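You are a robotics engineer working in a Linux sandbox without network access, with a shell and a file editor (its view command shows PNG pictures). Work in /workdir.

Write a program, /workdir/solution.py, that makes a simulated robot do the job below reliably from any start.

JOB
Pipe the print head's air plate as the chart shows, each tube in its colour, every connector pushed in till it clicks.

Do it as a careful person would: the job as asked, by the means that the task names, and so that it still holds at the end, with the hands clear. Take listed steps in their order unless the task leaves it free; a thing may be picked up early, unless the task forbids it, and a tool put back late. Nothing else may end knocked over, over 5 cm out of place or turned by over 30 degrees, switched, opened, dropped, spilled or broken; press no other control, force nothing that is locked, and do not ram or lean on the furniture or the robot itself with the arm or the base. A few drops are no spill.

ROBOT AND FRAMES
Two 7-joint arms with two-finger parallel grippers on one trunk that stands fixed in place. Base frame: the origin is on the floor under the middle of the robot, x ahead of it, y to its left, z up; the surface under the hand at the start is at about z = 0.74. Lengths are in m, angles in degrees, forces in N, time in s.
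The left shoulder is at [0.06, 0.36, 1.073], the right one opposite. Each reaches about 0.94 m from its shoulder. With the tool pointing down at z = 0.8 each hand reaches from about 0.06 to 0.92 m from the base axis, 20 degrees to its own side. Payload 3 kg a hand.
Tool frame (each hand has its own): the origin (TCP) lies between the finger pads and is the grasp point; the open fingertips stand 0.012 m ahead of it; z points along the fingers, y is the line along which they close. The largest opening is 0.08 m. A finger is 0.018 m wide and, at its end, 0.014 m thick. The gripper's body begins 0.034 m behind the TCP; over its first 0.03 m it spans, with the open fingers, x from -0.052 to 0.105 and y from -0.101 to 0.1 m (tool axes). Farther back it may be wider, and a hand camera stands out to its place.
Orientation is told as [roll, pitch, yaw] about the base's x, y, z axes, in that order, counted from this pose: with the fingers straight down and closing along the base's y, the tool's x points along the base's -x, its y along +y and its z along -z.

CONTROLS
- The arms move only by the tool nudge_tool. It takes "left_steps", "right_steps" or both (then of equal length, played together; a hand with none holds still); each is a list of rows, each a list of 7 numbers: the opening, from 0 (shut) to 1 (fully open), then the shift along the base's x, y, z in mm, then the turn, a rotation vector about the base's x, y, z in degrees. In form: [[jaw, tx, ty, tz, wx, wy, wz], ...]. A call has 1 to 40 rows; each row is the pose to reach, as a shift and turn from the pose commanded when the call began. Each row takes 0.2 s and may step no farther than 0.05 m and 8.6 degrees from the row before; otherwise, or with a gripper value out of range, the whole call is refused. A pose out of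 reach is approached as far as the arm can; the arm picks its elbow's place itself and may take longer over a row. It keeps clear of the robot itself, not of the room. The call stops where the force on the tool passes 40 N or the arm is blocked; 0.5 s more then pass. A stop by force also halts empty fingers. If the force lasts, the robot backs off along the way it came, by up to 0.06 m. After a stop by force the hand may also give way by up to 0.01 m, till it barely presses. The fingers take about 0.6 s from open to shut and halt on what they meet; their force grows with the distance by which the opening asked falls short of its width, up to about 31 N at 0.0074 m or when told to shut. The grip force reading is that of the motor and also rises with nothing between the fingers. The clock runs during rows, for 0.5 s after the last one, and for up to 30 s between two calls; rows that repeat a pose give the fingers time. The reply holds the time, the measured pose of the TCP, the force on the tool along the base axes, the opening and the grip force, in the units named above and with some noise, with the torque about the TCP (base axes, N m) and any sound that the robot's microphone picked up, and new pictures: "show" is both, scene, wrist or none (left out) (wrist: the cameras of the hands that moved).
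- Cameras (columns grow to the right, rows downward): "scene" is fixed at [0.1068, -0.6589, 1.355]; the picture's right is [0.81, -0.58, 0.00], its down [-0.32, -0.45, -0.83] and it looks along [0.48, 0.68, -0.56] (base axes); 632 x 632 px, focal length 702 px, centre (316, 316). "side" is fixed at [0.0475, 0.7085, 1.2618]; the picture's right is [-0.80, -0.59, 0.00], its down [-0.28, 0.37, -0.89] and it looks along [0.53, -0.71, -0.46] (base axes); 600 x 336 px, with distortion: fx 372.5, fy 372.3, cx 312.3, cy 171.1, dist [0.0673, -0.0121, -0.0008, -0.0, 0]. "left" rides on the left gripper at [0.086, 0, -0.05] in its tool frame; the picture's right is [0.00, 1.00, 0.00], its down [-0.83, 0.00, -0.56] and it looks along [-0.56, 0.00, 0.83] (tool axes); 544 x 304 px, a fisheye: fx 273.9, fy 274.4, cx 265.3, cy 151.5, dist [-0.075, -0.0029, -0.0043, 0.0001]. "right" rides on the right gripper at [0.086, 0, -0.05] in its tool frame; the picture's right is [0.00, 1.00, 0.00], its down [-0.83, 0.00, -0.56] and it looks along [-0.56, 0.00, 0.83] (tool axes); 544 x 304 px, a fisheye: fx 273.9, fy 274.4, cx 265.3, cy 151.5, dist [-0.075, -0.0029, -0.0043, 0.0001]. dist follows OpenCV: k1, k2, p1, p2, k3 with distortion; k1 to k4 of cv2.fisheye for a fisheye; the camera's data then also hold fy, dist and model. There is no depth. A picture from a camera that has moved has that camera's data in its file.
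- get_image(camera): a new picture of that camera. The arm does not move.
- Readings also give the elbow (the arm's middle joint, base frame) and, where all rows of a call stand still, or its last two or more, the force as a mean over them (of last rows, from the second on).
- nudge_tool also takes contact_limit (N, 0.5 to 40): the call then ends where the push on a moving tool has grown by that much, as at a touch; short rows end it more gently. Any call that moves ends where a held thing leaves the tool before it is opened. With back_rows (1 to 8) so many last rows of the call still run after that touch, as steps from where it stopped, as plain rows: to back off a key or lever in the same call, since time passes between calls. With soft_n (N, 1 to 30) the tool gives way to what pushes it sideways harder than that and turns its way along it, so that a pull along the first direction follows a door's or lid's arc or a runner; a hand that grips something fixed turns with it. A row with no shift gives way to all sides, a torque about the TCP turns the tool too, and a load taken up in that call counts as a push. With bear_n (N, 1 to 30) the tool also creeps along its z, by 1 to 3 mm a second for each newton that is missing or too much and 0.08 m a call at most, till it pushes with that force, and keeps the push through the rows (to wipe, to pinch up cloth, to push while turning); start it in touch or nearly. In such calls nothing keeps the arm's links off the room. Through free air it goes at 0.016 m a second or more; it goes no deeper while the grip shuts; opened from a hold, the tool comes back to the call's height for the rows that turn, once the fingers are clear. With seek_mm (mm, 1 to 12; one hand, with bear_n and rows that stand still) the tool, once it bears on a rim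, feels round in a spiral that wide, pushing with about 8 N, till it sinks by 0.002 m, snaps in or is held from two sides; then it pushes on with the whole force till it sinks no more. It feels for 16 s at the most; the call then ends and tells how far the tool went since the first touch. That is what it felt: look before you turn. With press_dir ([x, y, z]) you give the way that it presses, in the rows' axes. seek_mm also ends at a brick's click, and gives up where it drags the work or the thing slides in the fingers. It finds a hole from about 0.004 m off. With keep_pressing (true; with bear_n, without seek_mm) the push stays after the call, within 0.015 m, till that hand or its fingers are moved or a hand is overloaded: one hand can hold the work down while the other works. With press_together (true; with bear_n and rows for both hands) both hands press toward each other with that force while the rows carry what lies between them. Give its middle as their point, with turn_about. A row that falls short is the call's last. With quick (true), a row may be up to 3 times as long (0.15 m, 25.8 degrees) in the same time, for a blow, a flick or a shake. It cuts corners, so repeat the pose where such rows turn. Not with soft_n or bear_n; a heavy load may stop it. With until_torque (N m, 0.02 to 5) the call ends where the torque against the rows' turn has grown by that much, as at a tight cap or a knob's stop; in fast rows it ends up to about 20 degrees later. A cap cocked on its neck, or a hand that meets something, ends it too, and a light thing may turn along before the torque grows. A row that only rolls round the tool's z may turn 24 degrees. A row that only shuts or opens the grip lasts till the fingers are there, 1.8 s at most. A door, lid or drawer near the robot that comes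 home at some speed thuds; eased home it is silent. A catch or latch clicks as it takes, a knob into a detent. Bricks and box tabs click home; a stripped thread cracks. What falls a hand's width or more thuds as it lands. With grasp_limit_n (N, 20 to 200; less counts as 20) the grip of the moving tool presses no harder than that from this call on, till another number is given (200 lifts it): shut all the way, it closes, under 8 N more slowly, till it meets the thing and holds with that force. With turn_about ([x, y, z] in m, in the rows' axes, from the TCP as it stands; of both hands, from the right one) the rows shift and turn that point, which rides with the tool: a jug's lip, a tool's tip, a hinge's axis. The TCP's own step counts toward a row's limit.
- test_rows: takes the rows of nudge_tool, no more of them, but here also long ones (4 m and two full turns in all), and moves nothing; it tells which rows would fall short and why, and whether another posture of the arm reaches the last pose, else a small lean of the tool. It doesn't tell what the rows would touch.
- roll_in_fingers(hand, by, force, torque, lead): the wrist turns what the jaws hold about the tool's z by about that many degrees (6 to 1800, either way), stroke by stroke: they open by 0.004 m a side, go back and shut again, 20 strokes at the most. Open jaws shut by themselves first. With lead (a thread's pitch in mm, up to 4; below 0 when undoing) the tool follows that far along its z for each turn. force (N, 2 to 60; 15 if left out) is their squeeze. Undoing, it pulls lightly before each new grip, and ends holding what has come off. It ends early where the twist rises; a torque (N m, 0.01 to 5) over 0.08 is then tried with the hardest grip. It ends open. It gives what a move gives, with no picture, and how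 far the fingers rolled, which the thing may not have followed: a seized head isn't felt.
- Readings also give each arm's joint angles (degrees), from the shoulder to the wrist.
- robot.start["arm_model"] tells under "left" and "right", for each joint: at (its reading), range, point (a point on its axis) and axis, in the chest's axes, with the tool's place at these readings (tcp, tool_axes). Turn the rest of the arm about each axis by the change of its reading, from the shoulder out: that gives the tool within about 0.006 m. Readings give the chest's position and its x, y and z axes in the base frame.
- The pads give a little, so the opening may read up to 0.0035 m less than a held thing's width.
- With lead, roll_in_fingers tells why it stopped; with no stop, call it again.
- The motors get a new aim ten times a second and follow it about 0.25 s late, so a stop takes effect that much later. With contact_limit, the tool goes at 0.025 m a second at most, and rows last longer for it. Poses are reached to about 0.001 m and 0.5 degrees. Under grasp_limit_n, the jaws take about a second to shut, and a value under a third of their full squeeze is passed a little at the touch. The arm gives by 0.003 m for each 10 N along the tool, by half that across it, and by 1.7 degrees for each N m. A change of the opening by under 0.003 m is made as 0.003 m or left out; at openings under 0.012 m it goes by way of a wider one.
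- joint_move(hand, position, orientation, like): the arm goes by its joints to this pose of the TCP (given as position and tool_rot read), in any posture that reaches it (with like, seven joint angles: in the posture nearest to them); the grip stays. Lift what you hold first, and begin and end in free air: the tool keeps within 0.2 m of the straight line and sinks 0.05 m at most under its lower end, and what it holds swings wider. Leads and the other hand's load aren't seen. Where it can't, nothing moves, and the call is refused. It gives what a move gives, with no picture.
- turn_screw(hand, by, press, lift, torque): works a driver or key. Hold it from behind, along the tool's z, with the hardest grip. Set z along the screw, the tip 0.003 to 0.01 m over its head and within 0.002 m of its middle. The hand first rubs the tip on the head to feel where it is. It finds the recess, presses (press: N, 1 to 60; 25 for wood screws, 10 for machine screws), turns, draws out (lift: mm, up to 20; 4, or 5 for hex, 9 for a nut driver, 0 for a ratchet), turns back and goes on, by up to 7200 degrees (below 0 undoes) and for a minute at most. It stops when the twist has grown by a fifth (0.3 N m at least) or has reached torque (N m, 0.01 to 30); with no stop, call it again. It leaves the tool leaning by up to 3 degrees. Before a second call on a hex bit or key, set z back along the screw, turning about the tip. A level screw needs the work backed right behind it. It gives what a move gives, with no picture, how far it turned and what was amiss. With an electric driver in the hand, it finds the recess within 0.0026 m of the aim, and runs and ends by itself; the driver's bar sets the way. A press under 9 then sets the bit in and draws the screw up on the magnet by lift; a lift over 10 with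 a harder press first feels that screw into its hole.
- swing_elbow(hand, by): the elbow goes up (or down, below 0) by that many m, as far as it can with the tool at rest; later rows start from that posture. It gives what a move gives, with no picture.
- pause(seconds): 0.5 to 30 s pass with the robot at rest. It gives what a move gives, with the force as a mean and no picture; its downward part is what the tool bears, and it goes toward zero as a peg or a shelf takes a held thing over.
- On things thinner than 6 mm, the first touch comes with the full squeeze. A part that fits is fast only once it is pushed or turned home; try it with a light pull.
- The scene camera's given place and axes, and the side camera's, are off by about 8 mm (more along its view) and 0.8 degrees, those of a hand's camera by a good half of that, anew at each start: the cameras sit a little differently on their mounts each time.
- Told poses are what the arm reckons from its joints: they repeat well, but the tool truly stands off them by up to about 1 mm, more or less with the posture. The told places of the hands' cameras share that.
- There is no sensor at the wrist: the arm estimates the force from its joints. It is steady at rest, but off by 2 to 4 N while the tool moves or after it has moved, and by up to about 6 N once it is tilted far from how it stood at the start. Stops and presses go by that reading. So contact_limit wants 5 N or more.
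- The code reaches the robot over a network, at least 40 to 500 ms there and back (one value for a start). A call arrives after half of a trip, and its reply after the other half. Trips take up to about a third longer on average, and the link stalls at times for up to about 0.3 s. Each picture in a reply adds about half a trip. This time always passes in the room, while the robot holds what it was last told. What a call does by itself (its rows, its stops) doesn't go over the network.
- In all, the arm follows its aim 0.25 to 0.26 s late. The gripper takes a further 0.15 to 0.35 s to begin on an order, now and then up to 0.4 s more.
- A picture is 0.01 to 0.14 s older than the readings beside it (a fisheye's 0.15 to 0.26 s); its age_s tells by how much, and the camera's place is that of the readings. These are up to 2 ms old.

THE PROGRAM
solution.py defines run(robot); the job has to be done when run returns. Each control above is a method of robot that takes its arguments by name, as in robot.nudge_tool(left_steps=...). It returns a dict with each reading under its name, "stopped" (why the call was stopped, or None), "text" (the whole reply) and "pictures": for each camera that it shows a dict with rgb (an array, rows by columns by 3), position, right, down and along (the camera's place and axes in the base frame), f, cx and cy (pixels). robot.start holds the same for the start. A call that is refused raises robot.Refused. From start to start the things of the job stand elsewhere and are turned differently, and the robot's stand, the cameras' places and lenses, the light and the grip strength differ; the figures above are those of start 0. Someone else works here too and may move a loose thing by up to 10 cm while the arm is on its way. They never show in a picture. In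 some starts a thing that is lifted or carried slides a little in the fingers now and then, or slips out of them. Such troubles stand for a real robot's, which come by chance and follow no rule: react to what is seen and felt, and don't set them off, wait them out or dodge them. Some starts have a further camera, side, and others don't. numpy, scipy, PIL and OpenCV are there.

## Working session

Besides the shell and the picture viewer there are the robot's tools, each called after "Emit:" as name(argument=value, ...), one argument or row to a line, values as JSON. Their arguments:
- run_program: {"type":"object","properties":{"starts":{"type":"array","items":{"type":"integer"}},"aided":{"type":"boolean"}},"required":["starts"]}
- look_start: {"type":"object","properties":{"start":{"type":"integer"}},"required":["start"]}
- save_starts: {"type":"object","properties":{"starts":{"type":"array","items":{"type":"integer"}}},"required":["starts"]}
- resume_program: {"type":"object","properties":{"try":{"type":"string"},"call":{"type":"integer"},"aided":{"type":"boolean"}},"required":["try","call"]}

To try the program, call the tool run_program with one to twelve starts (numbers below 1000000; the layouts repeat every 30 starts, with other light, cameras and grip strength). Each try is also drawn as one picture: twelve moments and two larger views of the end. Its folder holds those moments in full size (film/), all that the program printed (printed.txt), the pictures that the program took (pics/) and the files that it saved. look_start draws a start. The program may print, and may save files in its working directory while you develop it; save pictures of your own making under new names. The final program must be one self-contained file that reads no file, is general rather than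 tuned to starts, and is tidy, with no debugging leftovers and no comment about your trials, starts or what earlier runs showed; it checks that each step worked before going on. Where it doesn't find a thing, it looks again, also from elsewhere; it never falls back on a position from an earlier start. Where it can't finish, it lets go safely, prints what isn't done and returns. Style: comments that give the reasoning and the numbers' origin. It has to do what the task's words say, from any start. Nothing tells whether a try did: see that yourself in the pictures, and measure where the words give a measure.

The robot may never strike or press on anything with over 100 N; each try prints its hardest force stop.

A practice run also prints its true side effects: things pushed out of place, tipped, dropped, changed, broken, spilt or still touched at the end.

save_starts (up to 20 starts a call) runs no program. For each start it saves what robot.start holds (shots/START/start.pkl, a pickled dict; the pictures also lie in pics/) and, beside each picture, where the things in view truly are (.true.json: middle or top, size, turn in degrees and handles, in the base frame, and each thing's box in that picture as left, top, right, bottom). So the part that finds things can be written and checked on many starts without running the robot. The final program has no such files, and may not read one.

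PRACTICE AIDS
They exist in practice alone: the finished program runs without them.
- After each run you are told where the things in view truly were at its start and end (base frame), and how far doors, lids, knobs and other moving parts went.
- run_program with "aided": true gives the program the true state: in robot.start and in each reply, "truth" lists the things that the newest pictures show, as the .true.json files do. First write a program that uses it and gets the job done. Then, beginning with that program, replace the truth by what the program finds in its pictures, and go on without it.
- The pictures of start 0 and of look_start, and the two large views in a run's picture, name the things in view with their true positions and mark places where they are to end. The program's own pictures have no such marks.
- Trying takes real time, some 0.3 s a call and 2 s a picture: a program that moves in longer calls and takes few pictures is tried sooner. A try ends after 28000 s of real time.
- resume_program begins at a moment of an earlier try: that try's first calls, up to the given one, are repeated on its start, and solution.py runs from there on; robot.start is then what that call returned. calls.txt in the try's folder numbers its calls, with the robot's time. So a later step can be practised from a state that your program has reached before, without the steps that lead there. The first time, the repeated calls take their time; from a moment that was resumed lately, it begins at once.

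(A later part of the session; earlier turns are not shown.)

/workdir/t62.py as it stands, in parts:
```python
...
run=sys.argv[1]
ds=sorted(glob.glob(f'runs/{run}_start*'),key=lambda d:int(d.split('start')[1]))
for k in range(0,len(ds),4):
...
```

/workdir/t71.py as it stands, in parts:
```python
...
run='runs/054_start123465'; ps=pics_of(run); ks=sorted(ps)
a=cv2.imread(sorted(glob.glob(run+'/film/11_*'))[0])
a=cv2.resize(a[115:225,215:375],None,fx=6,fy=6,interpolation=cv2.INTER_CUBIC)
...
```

```bash
cd /workdir && cat > t70.py <<'E'
import sys,glob,numpy as np,cv2
run=sys.argv[1]
ds=sorted(glob.glob(f'runs/{run}_start*'),key=lambda d:int(d.split('start')[1]))
ims=[]
for d in ds:
    im=cv2.imread(glob.glob(d+'/film/11_*')[0])
    f=im.astype(float); b,g,r=f[...,0],f[...,1],f[...,2]
    m=((r-g)/(r+10)>0.45)&(r>90)&(g>b*1.3)|((g-np.maximum(r,b))/(g+10)>0.3)
    w=cv2.blur(m.astype(np.float32),(91,71)); y,x=np.unravel_index(w.argmax(),w.shape)
    x0=int(np.clip(x-105,0,640-210)); y0=int(np.clip(y-70,0,400-170))
    c=cv2.resize(im[y0:y0+170,x0:x0+210],None,fx=3,fy=3,interpolation=cv2.INTER_CUBIC)
    cv2.putText(c,d.split('/')[1],(5,20),0,0.6,(0,255,255),2); ims.append(c)
for k in range(0,len(ims),6):
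    cv2.imwrite(f'v/clean_{run}_{k//6}.png',np.vstack([np.hstack(ims[k+i:k+i+2]) for i in (0,2,4)]))
E
python t70.py 060; cat t64.py; python t64.py runs/060_start510006; python t64.py runs/060_start510301
```

```text
import json,glob,sys,numpy as np
# durations of the calls after each 'over' picture (camera low over the table, looking down)
for run in sys.argv[1:]:
    L=[l.split() for l in open(run+'/calls.txt')]
    L=[l for l in L if len(l)>3]
    t=np.array([float(l[1]) for l in L]); dt=np.r_[t[0],np.diff(t)]
    gi=[i for i,l in enumerate(L) if l[3]=='get_image']
    allp=[f for f in sorted(glob.glob(run+'/pics/*.json'),key=lambda f:int(f.split('/')[-1].split('_')[0])) if not f.split('/')[-1].startswith('000') and 'true' not in f]
    print(run,len(gi),len(allp))
    for i,f in zip(gi,allp):
        d=json.load(open(f))
        if 'position' in d and abs(d['position'][2]-0.851)<0.004 and 'scene' not in f:
            print('  call',i+1,f.split('/')[-1],np.round(d['position'],3),dt[i+1:i+7].round(1))
runs/060_start510006 107 107
  call 30 038_left.json [0.422 0.39  0.85 ] [2.4 4.2 1.8 1.6 3.1 2.4]
  call 105 132_left.json [0.404 0.437 0.851] [2.4 3.3 1.8 1.6 3.1 1.8]
  call 183 221_left.json [0.561 0.417 0.85 ] [2.3 4.4 1.8 1.5 3.2 2.1]
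  call 263 308_left.json [0.623 0.386 0.849] [2.4 4.6 2.2 1.6 3.2 1.5]
  call 340 389_right.json [ 0.45  -0.357  0.85 ] [2.4 3.8 1.6 1.6 3.1 4.4]
  call 442 496_right.json [ 0.518 -0.345  0.85 ] [2.4 4.3 1.6 1.6 3.1 3.6]
  call 545 603_right.json [ 0.329 -0.363  0.85 ] [2.3 3.8 1.8 1.6 3.1 3.2]
runs/060_start510301 110 110
  call 30 038_left.json [0.372 0.358 0.85 ] [2.4 3.5 1.7 1.6 3.1 1.8]
  call 106 133_left.json [0.627 0.317 0.851] [2.4 4.3 1.8 1.5 3.4 0.8]
  call 206 245_left.json [0.628 0.361 0.85 ] [2.4 4.2 1.6 1.5 3.2 2.4]
  call 286 332_left.json [0.517 0.35  0.85 ] [2.4 3.7 1.9 1.7 3.2 2.1]
  call 370 421_right.json [ 0.487 -0.371  0.851] [2.4 3.4 1.5 1.6 3.1 4.4]
  call 477 532_right.json [ 0.584 -0.411  0.85 ] [2.4 4.  1.5 1.6 3.1 4.5]
  call 580 639_right.json [ 0.347 -0.37   0.85 ] [2.4 3.9 1.7 1.6 3.1 4. ]
```

View /workdir/v/clean_060_0.png

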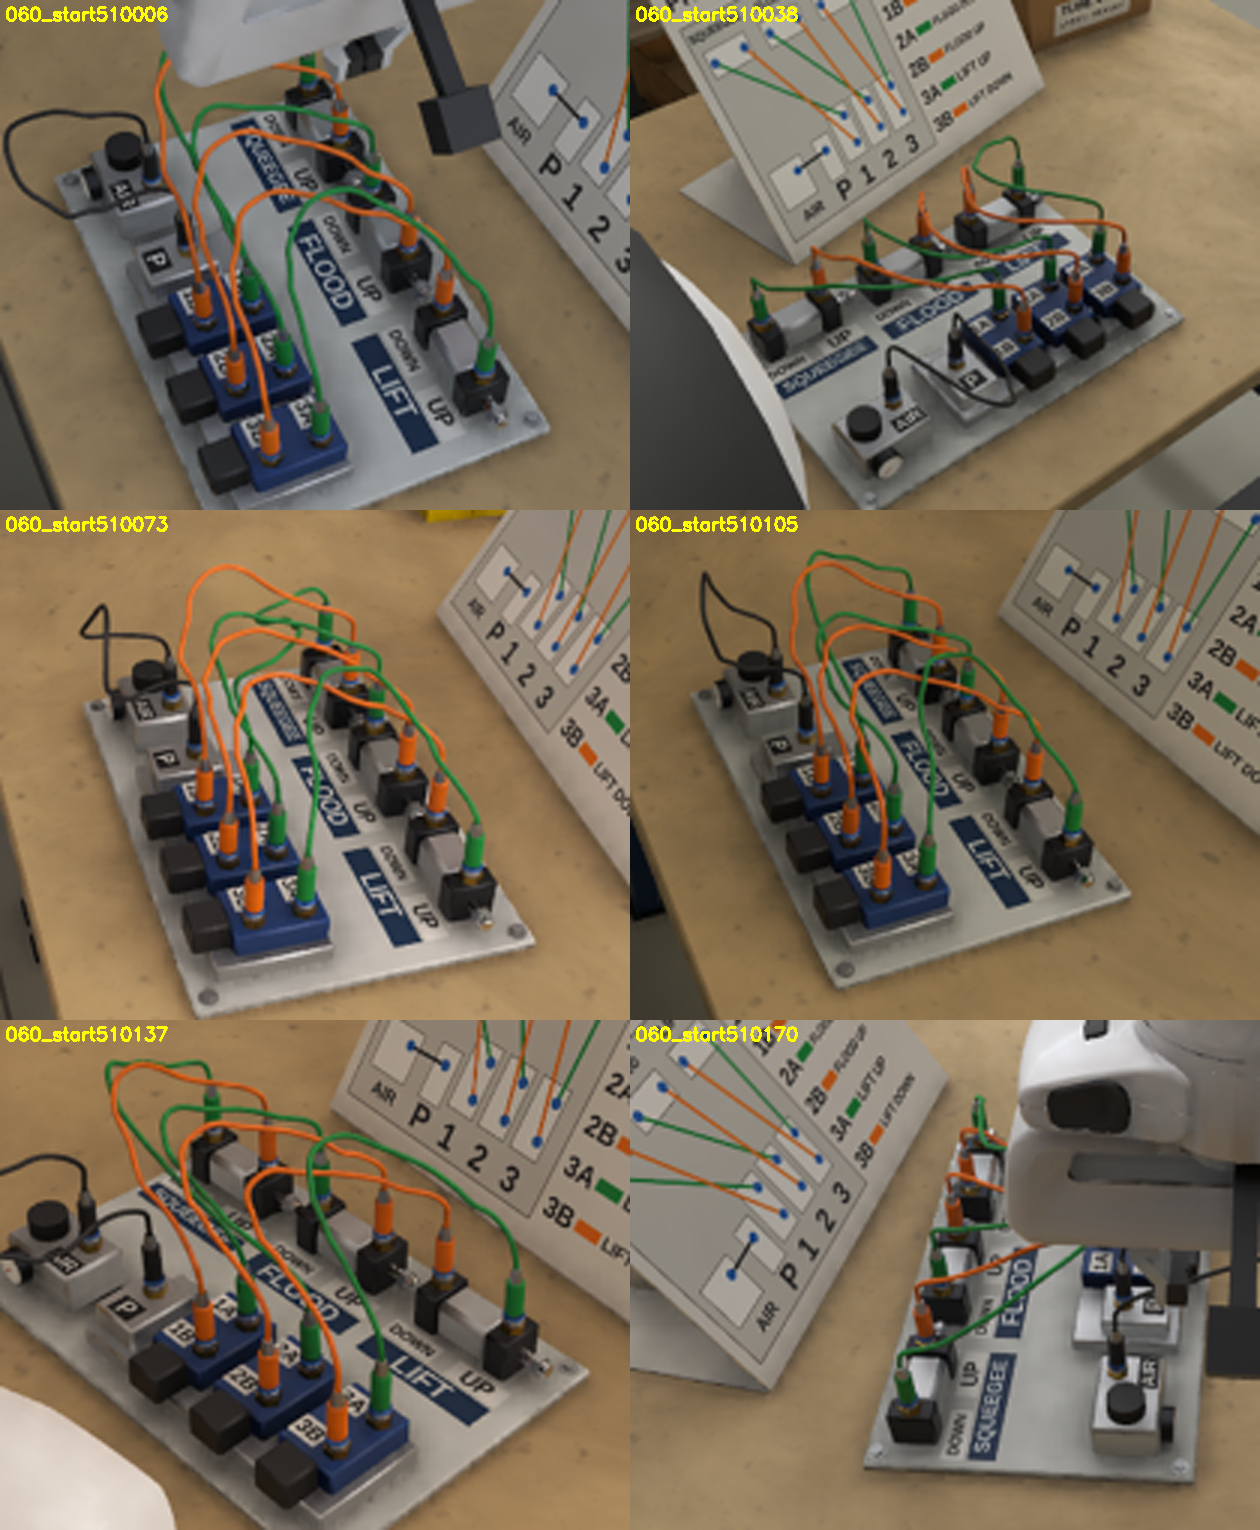

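View /workdir/v/clean_060_1.png

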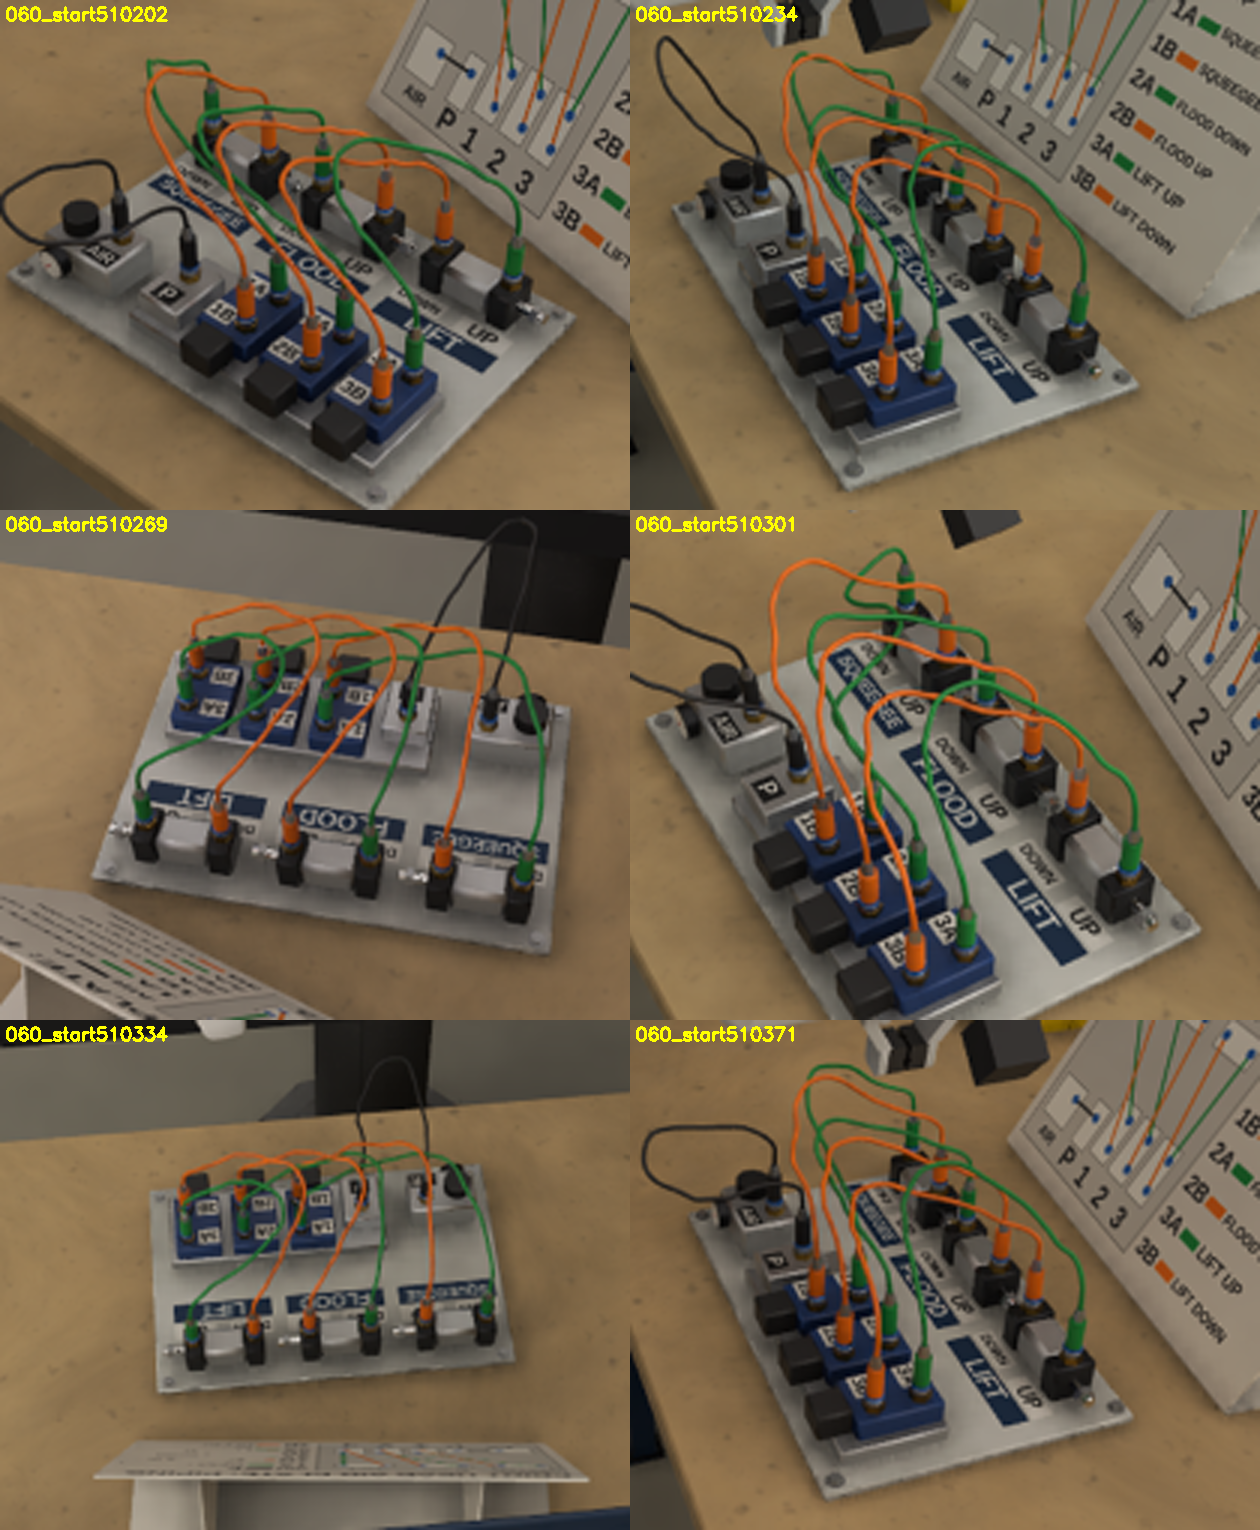

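```bash
cd /workdir && python - <<'E'
import glob,cv2,numpy as np
fs=sorted(glob.glob('runs/060_start510170/pics/*_right.png'),key=lambda f:int(f.split('/')[-1].split('_')[0]))[-2:]
print(fs)
ims=[cv2.resize(cv2.imread(f),None,fx=2,fy=2,interpolation=cv2.INTER_CUBIC) for f in fs]
cv2.imwrite('v/a.png',np.vstack(ims))
E
cmp solution.py runs/060_start510170/solution.py && echo same file as tried
```

```text
['runs/060_start510170/pics/703_right.png', 'runs/060_start510170/pics/705_right.png']
same file as tried
```

View /workdir/v/a.png

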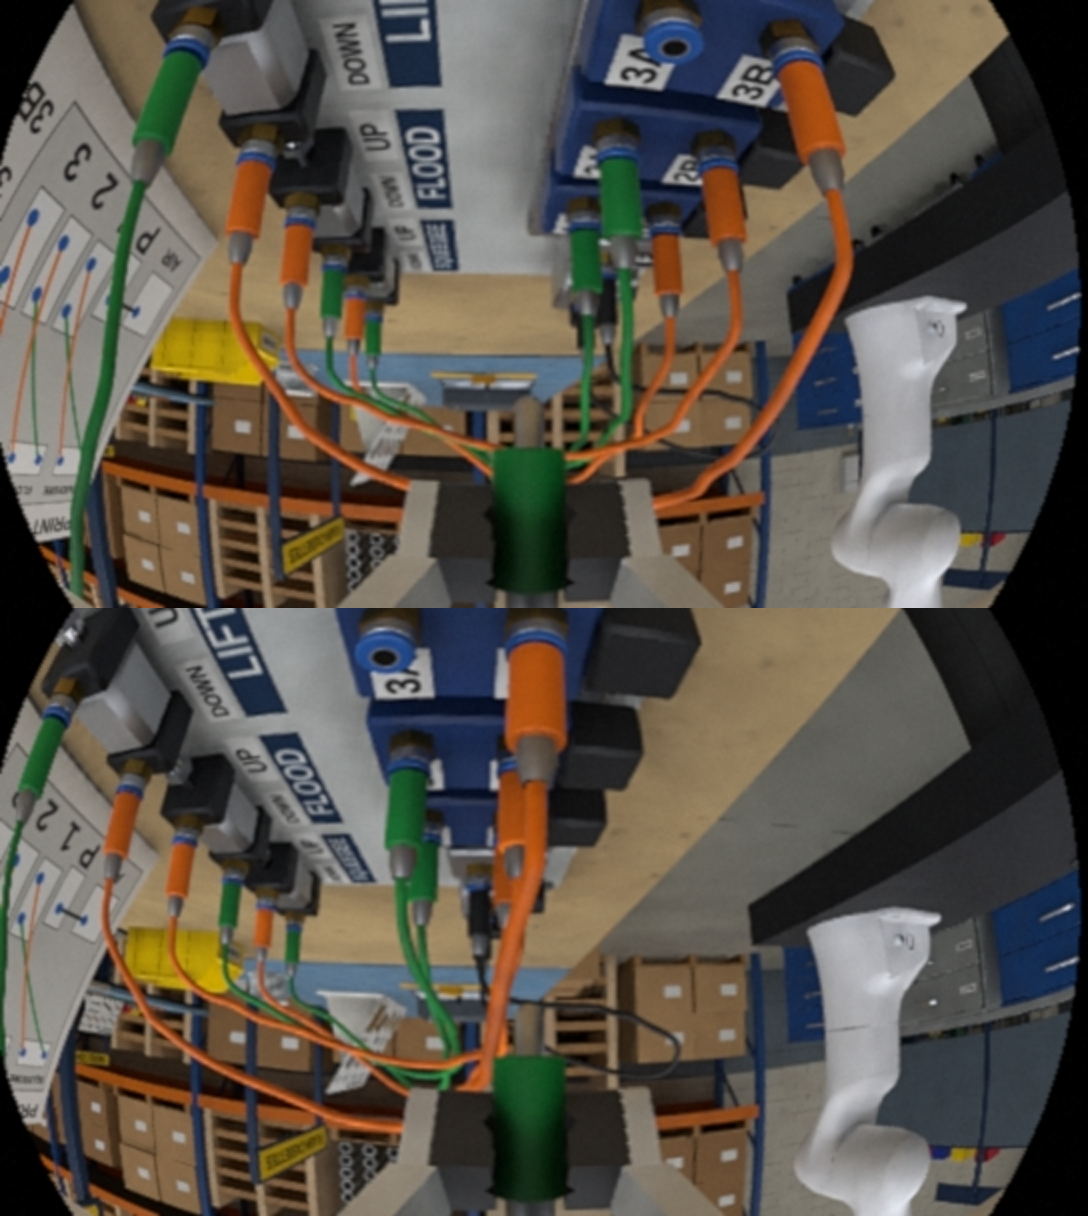

